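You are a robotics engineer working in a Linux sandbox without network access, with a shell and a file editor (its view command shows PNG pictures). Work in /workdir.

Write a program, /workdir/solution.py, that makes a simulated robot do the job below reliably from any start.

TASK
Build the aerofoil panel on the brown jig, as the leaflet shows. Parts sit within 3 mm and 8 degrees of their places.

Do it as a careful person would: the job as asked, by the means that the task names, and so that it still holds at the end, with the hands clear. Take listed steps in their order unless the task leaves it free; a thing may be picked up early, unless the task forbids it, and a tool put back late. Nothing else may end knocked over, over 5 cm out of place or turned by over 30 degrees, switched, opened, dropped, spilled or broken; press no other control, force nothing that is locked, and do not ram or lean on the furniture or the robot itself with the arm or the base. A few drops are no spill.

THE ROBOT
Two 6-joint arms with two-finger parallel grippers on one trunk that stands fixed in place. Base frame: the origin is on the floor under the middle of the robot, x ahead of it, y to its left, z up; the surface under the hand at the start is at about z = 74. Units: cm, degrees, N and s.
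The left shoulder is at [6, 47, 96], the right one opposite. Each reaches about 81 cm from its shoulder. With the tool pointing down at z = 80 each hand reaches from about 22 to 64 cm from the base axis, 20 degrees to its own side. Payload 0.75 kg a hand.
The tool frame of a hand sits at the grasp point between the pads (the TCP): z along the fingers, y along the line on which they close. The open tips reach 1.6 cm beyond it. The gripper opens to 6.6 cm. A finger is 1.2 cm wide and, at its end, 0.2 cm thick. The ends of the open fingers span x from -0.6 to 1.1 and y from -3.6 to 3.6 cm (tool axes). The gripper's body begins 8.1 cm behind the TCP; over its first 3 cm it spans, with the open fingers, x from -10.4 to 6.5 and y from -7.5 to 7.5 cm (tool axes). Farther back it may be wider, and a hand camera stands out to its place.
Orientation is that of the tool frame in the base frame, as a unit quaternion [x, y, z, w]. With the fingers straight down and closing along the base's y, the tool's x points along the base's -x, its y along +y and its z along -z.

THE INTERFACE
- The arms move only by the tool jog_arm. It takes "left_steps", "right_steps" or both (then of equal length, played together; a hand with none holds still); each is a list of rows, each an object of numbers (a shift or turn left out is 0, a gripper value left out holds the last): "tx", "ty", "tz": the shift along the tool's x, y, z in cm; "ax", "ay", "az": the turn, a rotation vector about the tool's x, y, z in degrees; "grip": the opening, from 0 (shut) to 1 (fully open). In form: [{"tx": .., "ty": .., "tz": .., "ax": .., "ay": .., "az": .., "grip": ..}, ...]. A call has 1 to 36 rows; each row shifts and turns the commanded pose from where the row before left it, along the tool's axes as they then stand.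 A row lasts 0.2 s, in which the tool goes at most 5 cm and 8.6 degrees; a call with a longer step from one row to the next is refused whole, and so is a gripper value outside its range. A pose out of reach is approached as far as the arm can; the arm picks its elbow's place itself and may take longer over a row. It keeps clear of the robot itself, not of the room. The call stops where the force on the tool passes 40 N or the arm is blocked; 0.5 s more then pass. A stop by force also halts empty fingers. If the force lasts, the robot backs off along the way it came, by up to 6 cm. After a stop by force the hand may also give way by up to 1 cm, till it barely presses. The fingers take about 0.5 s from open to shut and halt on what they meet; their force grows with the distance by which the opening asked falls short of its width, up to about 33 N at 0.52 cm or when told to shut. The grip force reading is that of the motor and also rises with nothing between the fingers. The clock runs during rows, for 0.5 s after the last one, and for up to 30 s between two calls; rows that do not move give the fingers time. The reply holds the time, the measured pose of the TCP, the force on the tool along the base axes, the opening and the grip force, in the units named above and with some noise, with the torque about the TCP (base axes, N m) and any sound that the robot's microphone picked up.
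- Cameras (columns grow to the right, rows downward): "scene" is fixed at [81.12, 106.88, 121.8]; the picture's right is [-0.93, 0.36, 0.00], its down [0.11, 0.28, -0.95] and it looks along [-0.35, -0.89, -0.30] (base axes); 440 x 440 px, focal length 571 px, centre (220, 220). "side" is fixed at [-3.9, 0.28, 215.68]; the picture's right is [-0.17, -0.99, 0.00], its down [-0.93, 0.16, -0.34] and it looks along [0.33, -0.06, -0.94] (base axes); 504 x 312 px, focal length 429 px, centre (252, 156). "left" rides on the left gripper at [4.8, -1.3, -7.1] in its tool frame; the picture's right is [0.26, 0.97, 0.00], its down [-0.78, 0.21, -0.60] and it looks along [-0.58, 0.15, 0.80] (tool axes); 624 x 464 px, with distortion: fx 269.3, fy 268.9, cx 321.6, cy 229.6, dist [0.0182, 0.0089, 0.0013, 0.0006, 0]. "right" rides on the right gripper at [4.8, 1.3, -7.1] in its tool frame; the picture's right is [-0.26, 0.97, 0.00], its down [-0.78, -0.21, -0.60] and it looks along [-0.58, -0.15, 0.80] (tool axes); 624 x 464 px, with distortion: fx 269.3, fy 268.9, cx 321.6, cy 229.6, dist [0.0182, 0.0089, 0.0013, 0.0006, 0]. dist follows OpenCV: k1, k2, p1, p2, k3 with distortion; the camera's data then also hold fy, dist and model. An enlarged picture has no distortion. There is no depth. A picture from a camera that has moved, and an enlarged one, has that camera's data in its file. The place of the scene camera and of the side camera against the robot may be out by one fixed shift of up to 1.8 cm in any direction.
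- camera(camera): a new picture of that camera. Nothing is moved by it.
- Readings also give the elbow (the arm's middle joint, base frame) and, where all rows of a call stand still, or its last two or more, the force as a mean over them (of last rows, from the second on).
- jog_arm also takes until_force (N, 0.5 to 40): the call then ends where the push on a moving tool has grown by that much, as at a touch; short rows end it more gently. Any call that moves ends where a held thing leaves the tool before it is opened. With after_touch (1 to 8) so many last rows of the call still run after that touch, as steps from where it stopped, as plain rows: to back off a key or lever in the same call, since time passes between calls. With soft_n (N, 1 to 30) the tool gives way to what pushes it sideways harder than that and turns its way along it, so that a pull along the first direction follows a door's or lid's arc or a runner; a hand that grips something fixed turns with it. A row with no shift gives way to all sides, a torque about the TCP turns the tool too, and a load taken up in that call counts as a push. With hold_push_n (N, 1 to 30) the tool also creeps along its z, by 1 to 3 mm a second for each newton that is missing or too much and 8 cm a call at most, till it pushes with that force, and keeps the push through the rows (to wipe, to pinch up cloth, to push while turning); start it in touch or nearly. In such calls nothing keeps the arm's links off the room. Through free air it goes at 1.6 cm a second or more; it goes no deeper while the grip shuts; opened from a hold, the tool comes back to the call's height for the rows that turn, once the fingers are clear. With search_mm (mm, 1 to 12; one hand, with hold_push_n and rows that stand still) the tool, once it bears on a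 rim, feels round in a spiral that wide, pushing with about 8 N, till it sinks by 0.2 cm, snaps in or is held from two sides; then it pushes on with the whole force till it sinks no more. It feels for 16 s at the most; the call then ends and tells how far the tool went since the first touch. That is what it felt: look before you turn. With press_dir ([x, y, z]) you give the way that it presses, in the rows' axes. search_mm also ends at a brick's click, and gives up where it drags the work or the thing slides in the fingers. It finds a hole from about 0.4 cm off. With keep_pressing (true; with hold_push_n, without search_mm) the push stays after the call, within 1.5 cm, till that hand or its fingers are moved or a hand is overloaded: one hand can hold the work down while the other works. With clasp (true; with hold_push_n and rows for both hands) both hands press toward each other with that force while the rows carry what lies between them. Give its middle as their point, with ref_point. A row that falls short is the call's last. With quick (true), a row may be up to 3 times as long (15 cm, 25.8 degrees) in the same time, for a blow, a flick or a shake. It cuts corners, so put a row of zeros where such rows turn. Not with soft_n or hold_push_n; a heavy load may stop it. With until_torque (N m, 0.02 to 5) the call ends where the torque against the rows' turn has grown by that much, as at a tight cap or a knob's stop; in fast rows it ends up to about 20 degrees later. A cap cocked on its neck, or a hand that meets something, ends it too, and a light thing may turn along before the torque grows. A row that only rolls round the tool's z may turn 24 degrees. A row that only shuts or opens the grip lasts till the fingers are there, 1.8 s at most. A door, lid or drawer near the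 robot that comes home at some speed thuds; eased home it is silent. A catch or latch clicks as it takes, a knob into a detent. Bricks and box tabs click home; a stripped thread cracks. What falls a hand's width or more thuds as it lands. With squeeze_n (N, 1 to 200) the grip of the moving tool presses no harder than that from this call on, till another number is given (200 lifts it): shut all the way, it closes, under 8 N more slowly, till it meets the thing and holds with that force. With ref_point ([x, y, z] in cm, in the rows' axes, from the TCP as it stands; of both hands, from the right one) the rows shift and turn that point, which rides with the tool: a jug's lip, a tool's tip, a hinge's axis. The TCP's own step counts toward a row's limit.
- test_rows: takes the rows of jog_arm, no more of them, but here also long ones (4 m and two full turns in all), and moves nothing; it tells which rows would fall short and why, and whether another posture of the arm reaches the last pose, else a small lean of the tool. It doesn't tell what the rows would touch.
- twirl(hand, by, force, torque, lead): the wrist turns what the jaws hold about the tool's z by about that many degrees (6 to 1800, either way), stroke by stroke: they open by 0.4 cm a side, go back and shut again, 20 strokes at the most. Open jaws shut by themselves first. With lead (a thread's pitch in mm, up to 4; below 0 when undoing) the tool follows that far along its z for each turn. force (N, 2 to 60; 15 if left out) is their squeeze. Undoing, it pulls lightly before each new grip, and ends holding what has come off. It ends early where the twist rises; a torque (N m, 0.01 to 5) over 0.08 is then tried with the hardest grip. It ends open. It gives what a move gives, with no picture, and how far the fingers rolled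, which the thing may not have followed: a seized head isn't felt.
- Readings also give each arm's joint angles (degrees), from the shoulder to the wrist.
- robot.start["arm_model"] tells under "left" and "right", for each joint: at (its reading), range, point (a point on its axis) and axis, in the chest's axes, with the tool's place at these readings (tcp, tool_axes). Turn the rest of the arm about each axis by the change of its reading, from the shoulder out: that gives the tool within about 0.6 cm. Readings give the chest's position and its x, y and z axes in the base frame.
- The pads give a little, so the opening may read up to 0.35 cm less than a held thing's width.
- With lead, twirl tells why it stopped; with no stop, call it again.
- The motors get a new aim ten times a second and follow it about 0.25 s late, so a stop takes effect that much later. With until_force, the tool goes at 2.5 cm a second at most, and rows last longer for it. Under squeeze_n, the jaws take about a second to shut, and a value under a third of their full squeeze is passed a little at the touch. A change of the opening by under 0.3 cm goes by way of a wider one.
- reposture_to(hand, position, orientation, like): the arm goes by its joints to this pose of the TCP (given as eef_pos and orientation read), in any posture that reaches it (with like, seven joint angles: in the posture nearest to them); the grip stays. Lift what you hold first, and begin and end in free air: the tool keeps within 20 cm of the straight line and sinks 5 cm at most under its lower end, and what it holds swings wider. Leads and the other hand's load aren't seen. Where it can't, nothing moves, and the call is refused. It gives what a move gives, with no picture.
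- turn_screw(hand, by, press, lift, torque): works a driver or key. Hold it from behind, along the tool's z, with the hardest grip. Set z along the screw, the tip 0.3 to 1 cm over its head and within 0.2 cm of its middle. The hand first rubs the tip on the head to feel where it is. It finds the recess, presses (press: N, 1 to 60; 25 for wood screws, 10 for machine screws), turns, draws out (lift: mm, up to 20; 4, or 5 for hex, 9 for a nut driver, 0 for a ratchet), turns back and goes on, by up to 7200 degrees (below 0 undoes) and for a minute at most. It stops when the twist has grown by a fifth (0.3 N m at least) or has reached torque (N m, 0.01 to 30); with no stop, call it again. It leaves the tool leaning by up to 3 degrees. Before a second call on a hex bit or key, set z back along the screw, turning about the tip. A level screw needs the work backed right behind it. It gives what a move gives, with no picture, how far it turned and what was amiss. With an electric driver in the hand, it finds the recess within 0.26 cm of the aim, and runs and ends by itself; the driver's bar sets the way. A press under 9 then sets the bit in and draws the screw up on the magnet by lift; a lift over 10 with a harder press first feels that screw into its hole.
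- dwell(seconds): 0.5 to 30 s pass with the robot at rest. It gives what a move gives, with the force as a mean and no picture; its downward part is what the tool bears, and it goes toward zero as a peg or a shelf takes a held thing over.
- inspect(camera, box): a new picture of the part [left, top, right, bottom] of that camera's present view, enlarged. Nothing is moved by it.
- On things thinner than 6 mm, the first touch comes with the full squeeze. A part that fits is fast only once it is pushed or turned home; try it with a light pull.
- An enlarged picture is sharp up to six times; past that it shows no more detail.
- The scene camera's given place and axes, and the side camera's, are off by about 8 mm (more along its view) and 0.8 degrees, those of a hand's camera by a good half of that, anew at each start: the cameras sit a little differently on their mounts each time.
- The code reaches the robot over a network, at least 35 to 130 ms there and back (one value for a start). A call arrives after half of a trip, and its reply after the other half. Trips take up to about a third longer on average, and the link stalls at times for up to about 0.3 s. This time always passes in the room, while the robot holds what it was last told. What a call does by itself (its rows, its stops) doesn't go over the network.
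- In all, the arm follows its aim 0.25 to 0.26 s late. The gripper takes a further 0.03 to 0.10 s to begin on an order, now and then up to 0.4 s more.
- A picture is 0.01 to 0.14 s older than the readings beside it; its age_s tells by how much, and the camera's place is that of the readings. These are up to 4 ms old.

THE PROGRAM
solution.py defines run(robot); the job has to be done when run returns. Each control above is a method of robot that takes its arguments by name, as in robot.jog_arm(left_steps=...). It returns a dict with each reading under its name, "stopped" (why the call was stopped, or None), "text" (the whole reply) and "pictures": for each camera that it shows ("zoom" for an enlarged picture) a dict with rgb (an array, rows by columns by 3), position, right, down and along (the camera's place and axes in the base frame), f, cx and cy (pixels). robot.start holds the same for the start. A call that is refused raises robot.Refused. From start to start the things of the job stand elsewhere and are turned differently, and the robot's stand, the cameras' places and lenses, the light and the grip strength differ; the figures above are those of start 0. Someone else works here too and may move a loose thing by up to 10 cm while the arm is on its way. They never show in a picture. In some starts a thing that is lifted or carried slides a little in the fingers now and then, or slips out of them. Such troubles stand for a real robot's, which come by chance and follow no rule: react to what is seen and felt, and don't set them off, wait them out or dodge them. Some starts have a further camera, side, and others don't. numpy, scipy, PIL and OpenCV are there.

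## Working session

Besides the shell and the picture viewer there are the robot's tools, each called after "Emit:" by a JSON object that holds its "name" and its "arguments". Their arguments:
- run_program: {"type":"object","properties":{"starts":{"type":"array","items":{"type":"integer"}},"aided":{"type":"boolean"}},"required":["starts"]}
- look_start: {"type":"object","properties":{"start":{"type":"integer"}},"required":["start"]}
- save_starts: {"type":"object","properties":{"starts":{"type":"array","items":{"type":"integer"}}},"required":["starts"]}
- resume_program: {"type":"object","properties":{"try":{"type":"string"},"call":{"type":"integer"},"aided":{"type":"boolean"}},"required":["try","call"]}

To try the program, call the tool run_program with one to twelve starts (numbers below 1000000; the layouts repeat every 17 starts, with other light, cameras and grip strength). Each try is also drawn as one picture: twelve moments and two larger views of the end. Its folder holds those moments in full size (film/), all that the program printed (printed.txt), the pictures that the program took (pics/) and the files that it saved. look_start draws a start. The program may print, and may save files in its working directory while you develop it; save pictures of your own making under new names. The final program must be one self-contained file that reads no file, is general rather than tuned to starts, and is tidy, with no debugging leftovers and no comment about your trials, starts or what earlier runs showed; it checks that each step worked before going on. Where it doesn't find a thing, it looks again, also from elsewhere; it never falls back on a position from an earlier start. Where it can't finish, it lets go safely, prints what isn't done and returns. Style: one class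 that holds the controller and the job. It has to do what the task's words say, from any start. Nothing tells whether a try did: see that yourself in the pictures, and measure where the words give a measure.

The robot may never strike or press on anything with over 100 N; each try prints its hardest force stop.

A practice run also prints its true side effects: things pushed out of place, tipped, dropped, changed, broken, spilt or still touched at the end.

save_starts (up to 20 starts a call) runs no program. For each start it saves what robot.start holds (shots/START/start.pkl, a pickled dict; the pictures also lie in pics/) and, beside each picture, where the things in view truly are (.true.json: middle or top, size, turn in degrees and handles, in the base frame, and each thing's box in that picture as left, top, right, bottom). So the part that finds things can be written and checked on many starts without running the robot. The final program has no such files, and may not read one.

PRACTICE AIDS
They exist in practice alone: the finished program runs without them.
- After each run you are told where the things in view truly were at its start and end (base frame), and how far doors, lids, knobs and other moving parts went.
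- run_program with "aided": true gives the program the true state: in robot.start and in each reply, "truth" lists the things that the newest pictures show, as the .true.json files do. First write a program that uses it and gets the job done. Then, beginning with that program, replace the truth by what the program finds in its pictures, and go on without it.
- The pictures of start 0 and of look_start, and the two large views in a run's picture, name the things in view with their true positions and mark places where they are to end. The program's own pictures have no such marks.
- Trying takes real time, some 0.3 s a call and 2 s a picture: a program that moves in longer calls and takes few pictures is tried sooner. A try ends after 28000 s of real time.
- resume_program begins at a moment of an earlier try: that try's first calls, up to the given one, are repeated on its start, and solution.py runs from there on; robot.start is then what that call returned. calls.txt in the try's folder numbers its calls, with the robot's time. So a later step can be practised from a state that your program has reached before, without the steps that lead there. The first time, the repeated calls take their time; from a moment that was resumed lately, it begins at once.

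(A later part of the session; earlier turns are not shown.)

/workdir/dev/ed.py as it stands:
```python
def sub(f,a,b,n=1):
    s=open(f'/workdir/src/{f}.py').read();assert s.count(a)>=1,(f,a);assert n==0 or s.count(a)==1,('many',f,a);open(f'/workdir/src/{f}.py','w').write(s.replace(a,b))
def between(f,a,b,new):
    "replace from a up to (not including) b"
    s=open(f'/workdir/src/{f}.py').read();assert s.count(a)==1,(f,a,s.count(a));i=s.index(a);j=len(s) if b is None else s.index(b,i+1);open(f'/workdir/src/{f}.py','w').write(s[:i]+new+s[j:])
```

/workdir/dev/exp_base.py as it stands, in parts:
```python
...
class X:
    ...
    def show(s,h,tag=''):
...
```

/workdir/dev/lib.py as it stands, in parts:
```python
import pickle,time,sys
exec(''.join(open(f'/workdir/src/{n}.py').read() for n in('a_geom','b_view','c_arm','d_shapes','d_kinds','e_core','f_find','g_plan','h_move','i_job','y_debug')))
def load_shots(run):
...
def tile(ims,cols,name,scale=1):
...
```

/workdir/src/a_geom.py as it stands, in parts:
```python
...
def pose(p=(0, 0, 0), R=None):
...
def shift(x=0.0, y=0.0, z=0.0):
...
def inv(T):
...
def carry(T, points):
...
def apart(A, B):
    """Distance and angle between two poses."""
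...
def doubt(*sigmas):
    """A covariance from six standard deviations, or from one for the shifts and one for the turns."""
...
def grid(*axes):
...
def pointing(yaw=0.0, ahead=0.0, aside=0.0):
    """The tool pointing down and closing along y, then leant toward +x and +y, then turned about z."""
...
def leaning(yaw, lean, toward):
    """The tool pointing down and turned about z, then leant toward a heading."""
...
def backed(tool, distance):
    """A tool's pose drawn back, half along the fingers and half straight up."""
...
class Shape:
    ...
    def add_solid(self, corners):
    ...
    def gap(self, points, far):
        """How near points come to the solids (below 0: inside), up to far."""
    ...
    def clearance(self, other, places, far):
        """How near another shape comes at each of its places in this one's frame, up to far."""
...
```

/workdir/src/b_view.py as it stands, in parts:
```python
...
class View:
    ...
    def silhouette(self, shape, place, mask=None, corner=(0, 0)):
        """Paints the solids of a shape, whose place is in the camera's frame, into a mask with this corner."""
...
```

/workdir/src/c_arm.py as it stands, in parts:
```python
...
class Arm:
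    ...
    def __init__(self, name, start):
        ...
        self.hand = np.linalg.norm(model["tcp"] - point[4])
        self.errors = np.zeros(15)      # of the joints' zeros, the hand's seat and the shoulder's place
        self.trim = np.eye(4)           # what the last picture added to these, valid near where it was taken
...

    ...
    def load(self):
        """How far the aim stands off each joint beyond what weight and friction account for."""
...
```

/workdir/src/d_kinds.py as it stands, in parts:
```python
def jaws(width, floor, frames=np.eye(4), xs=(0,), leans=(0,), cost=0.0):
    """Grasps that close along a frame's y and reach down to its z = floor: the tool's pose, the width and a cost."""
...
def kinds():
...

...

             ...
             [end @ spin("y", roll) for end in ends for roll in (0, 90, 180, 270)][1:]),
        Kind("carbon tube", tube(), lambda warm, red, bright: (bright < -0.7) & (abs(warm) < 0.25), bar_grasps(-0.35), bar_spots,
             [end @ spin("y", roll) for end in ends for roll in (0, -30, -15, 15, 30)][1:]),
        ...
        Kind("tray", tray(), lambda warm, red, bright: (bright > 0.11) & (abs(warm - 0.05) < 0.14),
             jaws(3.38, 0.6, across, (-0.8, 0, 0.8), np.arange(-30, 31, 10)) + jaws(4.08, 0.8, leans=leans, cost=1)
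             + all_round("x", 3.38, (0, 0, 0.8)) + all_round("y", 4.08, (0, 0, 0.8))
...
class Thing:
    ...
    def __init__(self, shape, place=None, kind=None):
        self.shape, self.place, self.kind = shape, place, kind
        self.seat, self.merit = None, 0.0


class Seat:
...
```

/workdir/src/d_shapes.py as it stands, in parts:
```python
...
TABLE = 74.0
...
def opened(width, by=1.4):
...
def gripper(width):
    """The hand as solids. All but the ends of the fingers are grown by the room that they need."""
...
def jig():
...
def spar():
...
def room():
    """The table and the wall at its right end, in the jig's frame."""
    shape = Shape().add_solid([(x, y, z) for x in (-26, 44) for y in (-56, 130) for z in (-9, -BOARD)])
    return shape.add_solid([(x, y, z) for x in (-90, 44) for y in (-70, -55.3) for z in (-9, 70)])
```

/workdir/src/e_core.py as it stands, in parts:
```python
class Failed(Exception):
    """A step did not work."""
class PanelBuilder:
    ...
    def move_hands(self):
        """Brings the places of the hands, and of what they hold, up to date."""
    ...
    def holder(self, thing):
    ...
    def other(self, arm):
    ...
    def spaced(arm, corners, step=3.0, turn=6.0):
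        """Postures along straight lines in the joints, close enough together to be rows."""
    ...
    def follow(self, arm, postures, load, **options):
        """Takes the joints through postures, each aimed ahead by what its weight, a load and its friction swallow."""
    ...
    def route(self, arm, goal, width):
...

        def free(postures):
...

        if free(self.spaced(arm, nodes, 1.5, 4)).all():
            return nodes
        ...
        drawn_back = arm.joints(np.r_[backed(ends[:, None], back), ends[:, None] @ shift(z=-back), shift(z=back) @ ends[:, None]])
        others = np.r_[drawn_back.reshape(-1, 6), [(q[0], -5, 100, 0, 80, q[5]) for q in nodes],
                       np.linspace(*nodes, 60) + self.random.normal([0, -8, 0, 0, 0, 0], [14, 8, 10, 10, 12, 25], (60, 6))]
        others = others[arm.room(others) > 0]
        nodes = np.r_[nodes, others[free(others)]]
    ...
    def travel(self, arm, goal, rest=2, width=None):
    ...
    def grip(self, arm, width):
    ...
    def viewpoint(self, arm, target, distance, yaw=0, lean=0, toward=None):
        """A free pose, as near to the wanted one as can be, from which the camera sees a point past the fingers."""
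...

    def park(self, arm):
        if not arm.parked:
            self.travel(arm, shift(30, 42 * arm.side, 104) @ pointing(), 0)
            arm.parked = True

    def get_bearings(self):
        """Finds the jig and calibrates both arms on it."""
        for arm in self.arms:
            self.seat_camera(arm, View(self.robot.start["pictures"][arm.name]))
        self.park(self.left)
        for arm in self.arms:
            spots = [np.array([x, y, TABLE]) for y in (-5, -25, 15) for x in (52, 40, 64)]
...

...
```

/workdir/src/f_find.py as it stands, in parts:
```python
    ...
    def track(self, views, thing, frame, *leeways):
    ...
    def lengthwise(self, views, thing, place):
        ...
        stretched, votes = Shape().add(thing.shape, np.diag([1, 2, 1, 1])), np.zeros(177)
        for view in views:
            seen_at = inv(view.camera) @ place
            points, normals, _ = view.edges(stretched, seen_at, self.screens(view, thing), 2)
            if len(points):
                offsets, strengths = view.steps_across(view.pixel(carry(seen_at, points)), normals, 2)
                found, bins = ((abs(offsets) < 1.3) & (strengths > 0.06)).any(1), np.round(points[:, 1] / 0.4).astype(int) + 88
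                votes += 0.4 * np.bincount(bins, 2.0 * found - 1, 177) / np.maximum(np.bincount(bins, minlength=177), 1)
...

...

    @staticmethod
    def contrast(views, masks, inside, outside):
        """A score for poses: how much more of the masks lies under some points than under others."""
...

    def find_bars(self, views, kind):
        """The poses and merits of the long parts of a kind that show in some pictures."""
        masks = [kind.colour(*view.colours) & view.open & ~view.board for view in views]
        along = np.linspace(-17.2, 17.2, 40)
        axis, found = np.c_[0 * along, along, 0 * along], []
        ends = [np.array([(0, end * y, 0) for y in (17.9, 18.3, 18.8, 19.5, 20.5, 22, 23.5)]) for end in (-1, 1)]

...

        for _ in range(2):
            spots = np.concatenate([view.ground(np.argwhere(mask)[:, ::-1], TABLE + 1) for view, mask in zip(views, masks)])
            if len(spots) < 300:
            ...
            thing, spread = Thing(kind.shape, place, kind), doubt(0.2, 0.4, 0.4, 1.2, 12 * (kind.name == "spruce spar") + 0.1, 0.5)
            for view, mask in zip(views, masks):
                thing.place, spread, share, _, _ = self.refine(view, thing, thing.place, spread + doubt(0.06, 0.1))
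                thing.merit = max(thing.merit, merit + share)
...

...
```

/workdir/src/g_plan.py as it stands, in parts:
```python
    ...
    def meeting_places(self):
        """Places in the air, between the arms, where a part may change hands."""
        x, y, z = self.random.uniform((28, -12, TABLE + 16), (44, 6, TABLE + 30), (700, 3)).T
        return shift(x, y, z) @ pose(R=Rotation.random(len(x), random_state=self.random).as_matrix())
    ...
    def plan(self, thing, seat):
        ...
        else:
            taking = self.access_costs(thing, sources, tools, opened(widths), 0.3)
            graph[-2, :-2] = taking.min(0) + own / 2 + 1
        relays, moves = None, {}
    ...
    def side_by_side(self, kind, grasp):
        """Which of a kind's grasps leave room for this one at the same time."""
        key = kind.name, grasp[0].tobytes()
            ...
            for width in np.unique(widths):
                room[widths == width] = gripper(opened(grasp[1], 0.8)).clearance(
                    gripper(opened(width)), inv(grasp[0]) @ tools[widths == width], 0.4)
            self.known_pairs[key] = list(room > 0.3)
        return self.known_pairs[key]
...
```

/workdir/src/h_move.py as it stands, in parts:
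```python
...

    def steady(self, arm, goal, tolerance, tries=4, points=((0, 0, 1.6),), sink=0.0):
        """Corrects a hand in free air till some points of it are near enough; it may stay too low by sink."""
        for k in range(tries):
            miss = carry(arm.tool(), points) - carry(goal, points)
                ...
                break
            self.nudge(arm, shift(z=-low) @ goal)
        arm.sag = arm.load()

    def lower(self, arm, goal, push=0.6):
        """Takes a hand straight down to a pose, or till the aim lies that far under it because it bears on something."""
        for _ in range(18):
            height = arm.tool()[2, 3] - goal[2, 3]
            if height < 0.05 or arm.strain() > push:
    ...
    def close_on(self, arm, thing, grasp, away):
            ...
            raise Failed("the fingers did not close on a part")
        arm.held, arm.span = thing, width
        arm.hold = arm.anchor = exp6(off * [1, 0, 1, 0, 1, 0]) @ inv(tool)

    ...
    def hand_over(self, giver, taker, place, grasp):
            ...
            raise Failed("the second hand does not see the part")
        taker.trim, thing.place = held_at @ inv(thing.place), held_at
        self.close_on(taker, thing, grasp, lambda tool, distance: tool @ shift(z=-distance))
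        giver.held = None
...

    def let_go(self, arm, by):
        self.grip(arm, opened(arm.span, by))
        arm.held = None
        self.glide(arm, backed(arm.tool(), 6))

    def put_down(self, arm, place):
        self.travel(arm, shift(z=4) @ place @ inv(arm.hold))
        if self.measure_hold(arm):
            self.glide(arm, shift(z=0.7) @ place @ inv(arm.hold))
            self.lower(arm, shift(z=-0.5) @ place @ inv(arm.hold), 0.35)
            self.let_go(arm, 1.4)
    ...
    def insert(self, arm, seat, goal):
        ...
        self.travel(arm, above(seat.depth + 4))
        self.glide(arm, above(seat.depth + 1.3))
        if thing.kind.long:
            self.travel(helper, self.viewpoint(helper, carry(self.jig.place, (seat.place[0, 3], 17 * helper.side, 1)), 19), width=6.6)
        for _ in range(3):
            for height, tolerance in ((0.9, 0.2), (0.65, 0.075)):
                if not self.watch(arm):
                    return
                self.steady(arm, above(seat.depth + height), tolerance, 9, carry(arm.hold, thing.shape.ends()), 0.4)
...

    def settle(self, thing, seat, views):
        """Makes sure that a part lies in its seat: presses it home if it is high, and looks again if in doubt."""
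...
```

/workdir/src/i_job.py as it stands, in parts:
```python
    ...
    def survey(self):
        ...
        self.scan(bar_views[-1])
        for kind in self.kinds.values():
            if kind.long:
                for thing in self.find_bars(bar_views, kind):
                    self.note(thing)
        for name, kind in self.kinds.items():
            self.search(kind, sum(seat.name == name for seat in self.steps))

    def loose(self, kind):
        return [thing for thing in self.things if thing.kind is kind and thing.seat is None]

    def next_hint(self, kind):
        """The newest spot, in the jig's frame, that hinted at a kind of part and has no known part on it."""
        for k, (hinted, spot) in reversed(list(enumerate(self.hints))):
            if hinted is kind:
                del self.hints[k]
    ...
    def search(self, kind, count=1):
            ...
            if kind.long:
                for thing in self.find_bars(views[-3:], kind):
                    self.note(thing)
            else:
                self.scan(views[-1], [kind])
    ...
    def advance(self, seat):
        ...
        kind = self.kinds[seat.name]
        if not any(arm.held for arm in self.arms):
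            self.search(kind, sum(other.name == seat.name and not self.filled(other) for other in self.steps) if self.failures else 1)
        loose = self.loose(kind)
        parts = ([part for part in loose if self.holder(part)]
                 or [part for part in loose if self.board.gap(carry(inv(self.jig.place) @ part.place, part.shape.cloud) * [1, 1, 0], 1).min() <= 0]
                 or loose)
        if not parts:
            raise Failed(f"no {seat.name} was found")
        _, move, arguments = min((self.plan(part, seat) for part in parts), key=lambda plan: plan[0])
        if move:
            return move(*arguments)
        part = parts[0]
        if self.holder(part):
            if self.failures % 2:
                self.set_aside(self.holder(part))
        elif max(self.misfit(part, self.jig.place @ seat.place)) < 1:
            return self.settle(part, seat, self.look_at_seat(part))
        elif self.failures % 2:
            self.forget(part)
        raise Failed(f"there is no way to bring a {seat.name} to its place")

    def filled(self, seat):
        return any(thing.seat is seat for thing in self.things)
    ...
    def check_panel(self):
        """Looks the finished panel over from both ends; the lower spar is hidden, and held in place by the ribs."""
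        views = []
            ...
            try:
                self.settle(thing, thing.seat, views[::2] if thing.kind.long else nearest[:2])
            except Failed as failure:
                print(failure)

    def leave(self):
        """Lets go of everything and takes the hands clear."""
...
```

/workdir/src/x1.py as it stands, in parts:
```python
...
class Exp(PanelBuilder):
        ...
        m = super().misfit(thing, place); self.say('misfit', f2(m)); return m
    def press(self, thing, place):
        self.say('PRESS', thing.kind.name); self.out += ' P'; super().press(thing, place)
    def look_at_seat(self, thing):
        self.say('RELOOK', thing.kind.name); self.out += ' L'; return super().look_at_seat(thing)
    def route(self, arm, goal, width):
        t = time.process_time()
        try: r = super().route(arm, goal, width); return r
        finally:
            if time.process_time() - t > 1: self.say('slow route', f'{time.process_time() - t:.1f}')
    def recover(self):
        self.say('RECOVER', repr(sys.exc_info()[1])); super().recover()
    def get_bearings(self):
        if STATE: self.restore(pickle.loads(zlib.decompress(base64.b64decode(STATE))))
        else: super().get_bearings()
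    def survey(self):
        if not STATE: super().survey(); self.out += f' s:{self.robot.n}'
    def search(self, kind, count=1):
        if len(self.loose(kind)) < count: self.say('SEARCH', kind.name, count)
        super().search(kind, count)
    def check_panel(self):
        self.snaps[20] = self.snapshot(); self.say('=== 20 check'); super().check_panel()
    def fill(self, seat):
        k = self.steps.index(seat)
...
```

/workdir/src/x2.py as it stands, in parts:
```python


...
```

```bash
cd /workdir/dev; sed -i "s/(bright < -0\.7) & (abs(warm) < 0.25)/(bright < -0.55) \& (abs(warm) < 0.25)/" ../src/d_kinds.py; python - <<'P'
from ed import *
# bars: count
sub('f_find','''    def find_bars(self, views, kind):
        """The poses and merits of the long parts of a kind that show in some pictures."""
        masks = [kind.colour(*view.colours) & view.open & ~view.board for view in views]
''','''    def find_bars(self, views, kind, count):
        """Notes up to so many more long parts of a kind that show in some pictures."""
        masks = [kind.colour(*view.colours) & view.open & ~view.board for view in views]
''')
sub('f_find','''        axis, found = np.c_[0 * along, along, 0 * along], []
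''','''        axis = np.c_[0 * along, along, 0 * along]
''')
sub('f_find','''        for _ in range(2):
            spots = np''','''        for _ in range(count):
            for view, mask in zip(views, masks):
                for known in self.loose(kind):
                    mask &= cv2.dilate(view.silhouette(kind.shape, inv(view.camera) @ known.place), np.ones((7, 7), np.uint8)) == 0
            spots = np''')
between('f_find','            for view, mask in zip(views, masks):\n                thing.place, spread','    @staticmethod\n    def lying','''            for view in views:
                thing.place, spread, share, _, _ = self.refine(view, thing, thing.place, spread + doubt(0.06, 0.1))
                thing.merit = max(thing.merit, merit + share)
            self.note(thing)

''')
between('i_job','''        for kind in self.kinds.values():
            if kind.long:''','    def loose','''        for name, kind in self.kinds.items():
            if kind.long:
                self.find_bars(bar_views, kind, self.wanted(name))
        for name, kind in self.kinds.items():
            self.search(kind, self.wanted(name))

    def wanted(self, name):
        return sum(seat.name == name and not self.filled(seat) for seat in self.steps)

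''')
sub('i_job','''                for thing in self.find_bars(views[-3:], kind):
                    self.note(thing)
''','''                self.find_bars(views[-3:], kind, count - len(self.loose(kind)))
''')
sub('d_shapes','''    """The table and the wall at its right end, in the jig's frame."""''','''    """The table, the other work on its left half and the wall at its right end, in the jig's frame."""''')
sub('d_shapes','''    return shape.add_solid([(x, y, z) for x in (-90, 44)''','''    shape.add_solid([(x, y, z) for x in (-26, 44) for y in (47.5, 130) for z in (-9, 0.8)])
    return shape.add_solid([(x, y, z) for x in (-90, 44)''')
# routes
sub('e_core','''        if free(self.spaced(arm, nodes, 1.5, 4)).all():''','''        if rooms[1] < 0:
            raise Failed(f"there is no room for the {arm.name} hand at a pose")
        if free(self.spaced(arm, nodes, 1.5, 4)).all():''')
sub('e_core','''for q in nodes],
''','''for q in nodes],
                       np.repeat(nodes, 15, 0) + self.random.normal(0, [5, 4, 7, 8, 8, 12], (30, 6)),
''')
between('e_core','    def park(self','    def get_bearings','''    def park(self, arm):
        """Takes a hand out of the way; if the other hand bars it, that one goes first."""
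        if not arm.parked:
            try:
                self.travel(arm, arm.home, 0)
            except Failed:
                self.travel(self.other(arm), self.other(arm).home, 0)
                self.travel(arm, arm.home, 0)
            arm.parked = True

''')
sub('c_arm','''        self.errors = np.zeros(15) ''','''        self.home = shift(30, 42 * self.side, 104) @ pointing()
        self.errors = np.zeros(15) ''')
sub('g_plan','uniform((28, -12, TABLE + 16), (44, 6, TABLE + 30)','uniform((32, -12, TABLE + 16), (46, 6, TABLE + 30)')
between('g_plan','''                room[widths == width] = gripper''','            self.known_pairs[key] = list','''                others = inv(grasp[0]) @ tools[widths == width]
                room[widths == width] = np.min([gripper(opened(grasp[1], 0.8)).clearance(
                    gripper(opened(width)), shift(z=leaving) @ others @ shift(z=-coming), 0.4) for coming, leaving in ((0, 0), (6, 0), (0, 6))], 0)
''')
sub('g_plan','leave room for this one at the same time','leave room for this one at the same time, also as the hands come and go')
sub('g_plan','''            taking = self.access_costs(thing, sources, tools, opened(widths), 0.3)
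''','''            taking = np.maximum(*(self.access_costs(thing, sources, tools, opened(widths, by), 0.3) for by in (1.4, 0.1)))
''')
sub('d_kinds','jaws(3.38, 0.6, across','jaws(3.38, 0.72, across')
# hand-over
sub('h_move','''        taker.trim, thing.place = held_at @ inv(thing.place), held_at
''','''        along = (inv(held_at) @ thing.place)[1, 3]
        if thing.kind.long and abs(along) > 1.2:
            giver.hold = giver.anchor = giver.hold @ shift(y=along)
            return self.move_hands()
        taker.trim, thing.place = held_at @ inv(thing.place), held_at
''')
between('h_move','    def let_go','    def put_down','''    def let_go(self, arm, by):
        """Eases off, so that the fingers don't sink as they open, and opens them till they are free."""
        self.follow(arm, [arm.q], arm.sag)
        self.grip(arm, opened(arm.span, by))
        if arm.width > opened(arm.span, by) + 0.2:
            self.grip(arm, opened(arm.width, 0.5))
        arm.held = None
        self.glide(arm, backed(arm.tool(), 6))

''')
between('h_move','''        self.glide(arm, above(seat.depth + 1.3))
        if thing.kind.long''','        for _ in range(3):\n            for height','''        if thing.kind.long:
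            self.travel(helper, self.viewpoint(helper, carry(self.jig.place, (seat.place[0, 3], 17 * helper.side, 1)), 21), width=6.6)
            if not self.watch(arm):
                return
        self.glide(arm, above(seat.depth + 1.3))
''')
sub('h_move','''        arm.held, arm.span = thing, width
''','''        arm.held, arm.span, thing.stuck = thing, width, False
''')
sub('d_kinds','''        self.seat, self.merit = None, 0.0
''','''        self.seat, self.merit = None, 0.0
        self.stuck = False      # it lies near its seat and pressing did not bring it home
''')
between('h_move','    def press(self','    def look_at_seat','''    def press(self, thing, place):
        """Presses on a part with the shut fingers, where it lies highest above its place, and draws it toward that."""
        spots = carry(min(thing.place @ thing.kind.turns, key=lambda each: apart(each, place)[1]), thing.kind.spots)
        ways = carry(place, thing.kind.spots) - spots
        spot, way = spots[ways[:, 2].argmin()], ways[ways[:, 2].argmin()]
        yaw, lean, toward = grid(np.arange(-180, 180, 30), np.arange(0, 41, 10), (-45, 0, 45))
        tools = pose(spot) @ leaning(yaw, lean, toward) @ shift(-0.24, 0, -1.62)
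        costs = self.access_costs(thing, np.eye(4)[None], tools, np.zeros(len(tools)), 0)[0] + np.tile(lean / 10, 2)
        if not np.isfinite(costs.min()):
            raise Failed(f"no hand can press on the {thing.kind.name}")
        arm, tool = self.arms[costs.argmin() // len(tools)], tools[costs.argmin() % len(tools)]
        self.park(self.other(arm))
        self.travel(arm, shift(z=3.5) @ tool, width=0)
        self.look_from(arm)
        self.glide(arm, shift(z=0.9) @ tool)
        self.steady(arm, shift(z=0.7) @ tool, 0.12, sink=0.3)
        self.lower(arm, shift(z=min(way[2], 0) - 0.4) @ tool, 0.7)
        if np.linalg.norm(way[:2]) > 0.15:
            self.steady(arm, shift(*way[:2]) @ arm.tool(), 0.07, 6)
        self.glide(arm, shift(z=5) @ arm.tool())

''')
between('h_move','    def settle(self',None,'''    def measure_seat(self, views, thing, place):
        """How far a part that should be at a place lies beside it and above it; infinitely far if it does not show."""
        thing.place = place
        if self.track(views, thing, place, [0.15, 0.15, 0.2, 1, 1.5, 0.7], [0.3, 0.3, 0.6, 3, 6, 2]):
            beside, over = self.misfit(thing, place)
            if over > -0.2:
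                return beside, over
        return np.inf, np.inf

    def settle(self, thing, seat, views):
        """Makes sure that a part lies in its seat: presses it home if it is a little off, and looks again if in doubt."""
        place, thing.seat, thing.stuck = self.jig.place @ seat.place, None, True
        for limit in (0.19, 0.22, 0.25, 0.28):
            beside, over = self.measure_seat(views, thing, place)
            if max(beside, over) < limit:
                thing.place, thing.seat = place, seat
                return
            if limit == 0.28:
                break
            if beside < 1.2:
                self.press(thing, place)
            views = self.look_at_seat(thing)
        raise Failed(f"the {seat.name} does not sit in its place")
''')
sub('h_move','''    def steady(self, arm, goal, tolerance, tries=4, points=((0, 0, 1.6),), sink=0.0):
        """Corrects a hand in free air till some points of it are near enough; it may stay too low by sink."""
''','''    def correct(self, arm, goal, tolerance, tries=4, points=((0, 0, 1.6),), sink=0.0):
        """Corrects a hand till some points of it are near enough; it may stay too low by sink."""
''')
sub('h_move','''            self.nudge(arm, shift(z=-low) @ goal)
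        arm.sag = arm.load()
''','''            self.nudge(arm, shift(z=-low) @ goal)

    def steady(self, arm, *target, **options):
        """The same in free air, where the arm's load can be read off."""
        self.correct(arm, *target, **options)
        arm.sag = arm.load()
''')
sub('h_move','self.steady(arm, shift(*way[:2])','self.correct(arm, shift(*way[:2])')
between('i_job','''        if not any(arm.held for arm in self.arms):
            self.search''','    def filled','''        if not any(arm.held for arm in self.arms):
            self.search(kind, self.wanted(seat.name) if self.failures else 1)
        loose = self.loose(kind)
        parts = [part for part in loose if self.holder(part)] or [part for part in loose if self.over_jig(part)] or loose
        if not parts:
            raise Failed(f"no {seat.name} was found")
        for part in parts:
            if not self.holder(part) and not part.stuck and max(self.misfit(part, self.jig.place @ seat.place)) < 1.2:
                return self.settle(part, seat, self.look_at_seat(part))
        _, move, arguments = min((self.plan(part, seat) for part in parts), key=lambda plan: plan[0])
        if move:
            return move(*arguments)
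        if self.failures % 2:
            for part in parts:
                self.set_aside(self.holder(part)) if self.holder(part) else self.forget(part)
        raise Failed(f"there is no way to bring a {seat.name} to its place")

    def over_jig(self, thing):
        return self.board.gap(carry(inv(self.jig.place) @ thing.place, thing.shape.cloud) * [1, 1, 0], 1).min() <= 0

''')
between('i_job','''            try:
                self.settle(thing, thing.seat''','    def leave','''            place = thing.place
            if max(self.measure_seat(views[::2] if thing.kind.long else nearest[:2], thing, place)) > 0.22:
                thing.seat, thing.stuck = None, False
            thing.place = place

''')
sub('i_job','''"""Looks the finished panel over from both ends; the lower spar is hidden, and held in place by the ribs."""''','''"""Looks the finished panel over from both ends; a part in doubt loses its seat. The ribs hide and hold the lower spar."""''')
P
grep -n "def check_panel" -A16 ../src/i_job.py | tail -12
```

```text
133-                views.append(self.view_of(arm, -1, y * arm.side, 25, 0, lean, 0))
134-                self.calibrate(views[-1])
135-        for thing in [thing for thing in self.things if thing.seat in self.steps[1:]]:
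136-            nearest = sorted(views, key=lambda view: np.linalg.norm(view.camera[:3, 3] - thing.place[:3, 3]))
137-            place = thing.place
138-            if max(self.measure_seat(views[::2] if thing.kind.long else nearest[:2], thing, place)) > 0.22:
139-                thing.seat, thing.stuck = None, False
140-            thing.place = place
141-
142-    def leave(self):
143-        """Lets go of everything and takes the hands clear."""
144-        for arm in self.arms:
```

```bash
cd /workdir; ls; wc -l src/*.py; cat dv.sh mk.sh
```

```text
__pycache__
dev
dv.sh
mk.sh
mont.py
pics
runs
shots
solution.py
src
start0
tmp
   289 src/a_geom.py
   152 src/b_view.py
   107 src/c_arm.py
    92 src/d_kinds.py
   160 src/d_shapes.py
   306 src/e_core.py
   300 src/f_find.py
   135 src/g_plan.py
   272 src/h_move.py
   165 src/i_job.py
   130 src/x1.py
     4 src/x2.py
    27 src/x3.py
    31 src/y_debug.py
     4 src/z_run.py
  2174 total
#!/bin/sh
# dv.sh 'ONLY' [RUN STEP]
cd /workdir
python - "$@" <<'P'
import sys,pickle,base64,zlib
s=None
if len(sys.argv)>2:
    d=pickle.load(open(f'runs/{sys.argv[2]}/log.pkl','rb'))['snaps'][int(sys.argv[3])];s=base64.b64encode(zlib.compress(pickle.dumps(d))).decode();print('resume at call',d['n'])
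open('src/x2.py','w').write(f'\n\nONLY = {sys.argv[1]}\nSTATE = {s!r}\n')
P
./mk.sh y_debug.py x1.py x2.py
#!/bin/sh
cd /workdir/src; cat a_geom.py b_view.py c_arm.py d_shapes.py d_kinds.py e_core.py f_find.py g_plan.py h_move.py i_job.py "$@" > ../solution.py; python -m py_compile ../solution.py
```

```bash
cd /workdir; cat src/i_job.py
```

```text
    # ------------------------------------------------------------ the job

    def view_of(self, arm, x, y, distance, *attitude):
        """A picture of a spot of the table, given from the jig."""
        self.park(self.other(arm))
        self.travel(arm, self.viewpoint(arm, carry(self.jig.place, (x, y, -BOARD)), distance, *attitude), width=6.6)
        view = self.look(arm)
        self.read_colours(view)
        return view

    def survey(self):
        """Finds the leaflet, the rack with the ribs, and the loose parts."""
        left, right = self.left, self.right
        leaflet_views, bar_views = [self.view_of(left, 13, 12, 32)], [self.view_of(left, -21, 8, 32)]
        for distance in (0, 4, -4, 8):
            if self.find_rack([self.view_of(left, -2, 33, 32 + distance), self.view_of(left, -2, 33, 26 + distance, -90, 25, -90)]):
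                break
        else:
            raise Failed("the rack was not found")
        leaflet_views.append(self.view_of(right, 13, -12, 32))
        self.find_leaflet(leaflet_views)
        for view in leaflet_views:
            self.read_colours(view)
            self.scan(view)
        for x in (19, 7, -6, -19):
            self.scan(self.view_of(right, x, -40, 32))
        bar_views.append(self.view_of(right, -21, -8, 32))
        self.scan(bar_views[-1])
        for name, kind in self.kinds.items():
            if kind.long:
                self.find_bars(bar_views, kind, self.wanted(name))
        for name, kind in self.kinds.items():
            self.search(kind, self.wanted(name))

    def wanted(self, name):
        return sum(seat.name == name and not self.filled(seat) for seat in self.steps)

    def loose(self, kind):
        return [thing for thing in self.things if thing.kind is kind and thing.seat is None]

    def next_hint(self, kind):
        """The newest spot, in the jig's frame, that hinted at a kind of part and has no known part on it."""
        for k, (hinted, spot) in reversed(list(enumerate(self.hints))):
            if hinted is kind:
                del self.hints[k]
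                if all(np.linalg.norm(carry(thing.place, thing.shape.cloud.mean(0)) - spot) > 2.5 for thing in self.things if thing.kind and not thing.seat):
                    return carry(inv(self.jig.place), spot)[:2]
        return None

    def search(self, kind, count=1):
        """Looks for parts of a kind till so many are known: closely where there were hints, then all over the table."""
        spots = np.array([(x, y) for x in (-20, -7, 6, 19) for y in (-44, -28, -10, 10, 28) if x < 15 or abs(y) > 20], float)
        spots, here, views = list(spots + self.random.normal(size=spots.shape) * 2), np.array([0, -20]), []
        while spots and len(self.loose(kind)) < count:
            hint = self.next_hint(kind) if len(views) % 3 < 2 else None
            here = spots.pop(np.linalg.norm(spots - here, axis=1).argmin()) if hint is None else hint
            try:
                views.append(self.view_of(self.left if here[1] > 8 else self.right, *here, 33 if kind.long else 26 if hint is None else 21))
            except Failed:
                continue
            if kind.long:
                self.find_bars(views[-3:], kind, count - len(self.loose(kind)))
            else:
                self.scan(views[-1], [kind])

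    def recover(self):
        """Takes the hands up from whatever they are at, and puts aside a part whose hold can't be made out."""
        for arm in self.arms:
            try:
                if self.free_room(arm, arm.tool()[None])[0] < 1.4:
                    self.glide(arm, shift(z=5) @ arm.tool())
                if arm.held:
                    try:
                        self.measure_hold(arm)
                    except Failed:
                        if arm.held:
                            self.set_aside(arm)
            except Failed as failure:
                print(failure)

    def advance(self, seat):
        """Makes the next move toward a filled seat; a part that lies on the jig is dealt with before the others."""
        kind = self.kinds[seat.name]
        if not any(arm.held for arm in self.arms):
            self.search(kind, self.wanted(seat.name) if self.failures else 1)
        loose = self.loose(kind)
        parts = [part for part in loose if self.holder(part)] or [part for part in loose if self.over_jig(part)] or loose
        if not parts:
            raise Failed(f"no {seat.name} was found")
        for part in parts:
            if not self.holder(part) and not part.stuck and max(self.misfit(part, self.jig.place @ seat.place)) < 1.2:
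                return self.settle(part, seat, self.look_at_seat(part))
        _, move, arguments = min((self.plan(part, seat) for part in parts), key=lambda plan: plan[0])
        if move:
            return move(*arguments)
        if self.failures % 2:
            for part in parts:
                self.set_aside(self.holder(part)) if self.holder(part) else self.forget(part)
        raise Failed(f"there is no way to bring a {seat.name} to its place")

    def over_jig(self, thing):
        return self.board.gap(carry(inv(self.jig.place) @ thing.place, thing.shape.cloud) * [1, 1, 0], 1).min() <= 0

    def filled(self, seat):
        return any(thing.seat is seat for thing in self.things)

    def fill(self, seat):
        """Brings a part to a seat, move by move, with a new plan after each."""
        self.failures = 0
        for _ in range(50):
            if self.filled(seat):
                self.reference = Shape().add(self.jig.shape, np.eye(4))
                for thing in self.things:
                    if thing.seat and "rib" in thing.seat.name:
                        self.reference.add(thing.shape, thing.seat.place)
                return
            try:
                self.advance(seat)
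            except Failed as failure:
                print(failure)
                self.recover()
                self.failures += 1
            if self.failures > 12:
                break
        raise Failed(f"gave up on the {seat.name}")

    def check_panel(self):
        """Looks the finished panel over from both ends; a part in doubt loses its seat. The ribs hide and hold the lower spar."""
        views = []
        for arm in self.arms:
            for y, lean in ((11, 0), (2, 15)):
                views.append(self.view_of(arm, -1, y * arm.side, 25, 0, lean, 0))
                self.calibrate(views[-1])
        for thing in [thing for thing in self.things if thing.seat in self.steps[1:]]:
            nearest = sorted(views, key=lambda view: np.linalg.norm(view.camera[:3, 3] - thing.place[:3, 3]))
            place = thing.place
            if max(self.measure_seat(views[::2] if thing.kind.long else nearest[:2], thing, place)) > 0.22:
                thing.seat, thing.stuck = None, False
            thing.place = place

    def leave(self):
        """Lets go of everything and takes the hands clear."""
        for arm in self.arms:
            try:
                if arm.held:
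                    self.set_aside(arm)
                self.park(arm)
            except Failed as failure:
                print(failure)

    def build(self):
        try:
            self.get_bearings()
            self.survey()
            for seat in self.steps:
                self.fill(seat)
            self.check_panel()
            for seat in self.steps:
                self.fill(seat)
        except Failed as failure:
            print(failure)
        self.leave()
        missing = [f"{seat.name} (part {k + 1})" for k, seat in enumerate(self.steps) if not self.filled(seat)]
        print("Not done: " + ", ".join(missing) if missing else "The panel is built.")
```

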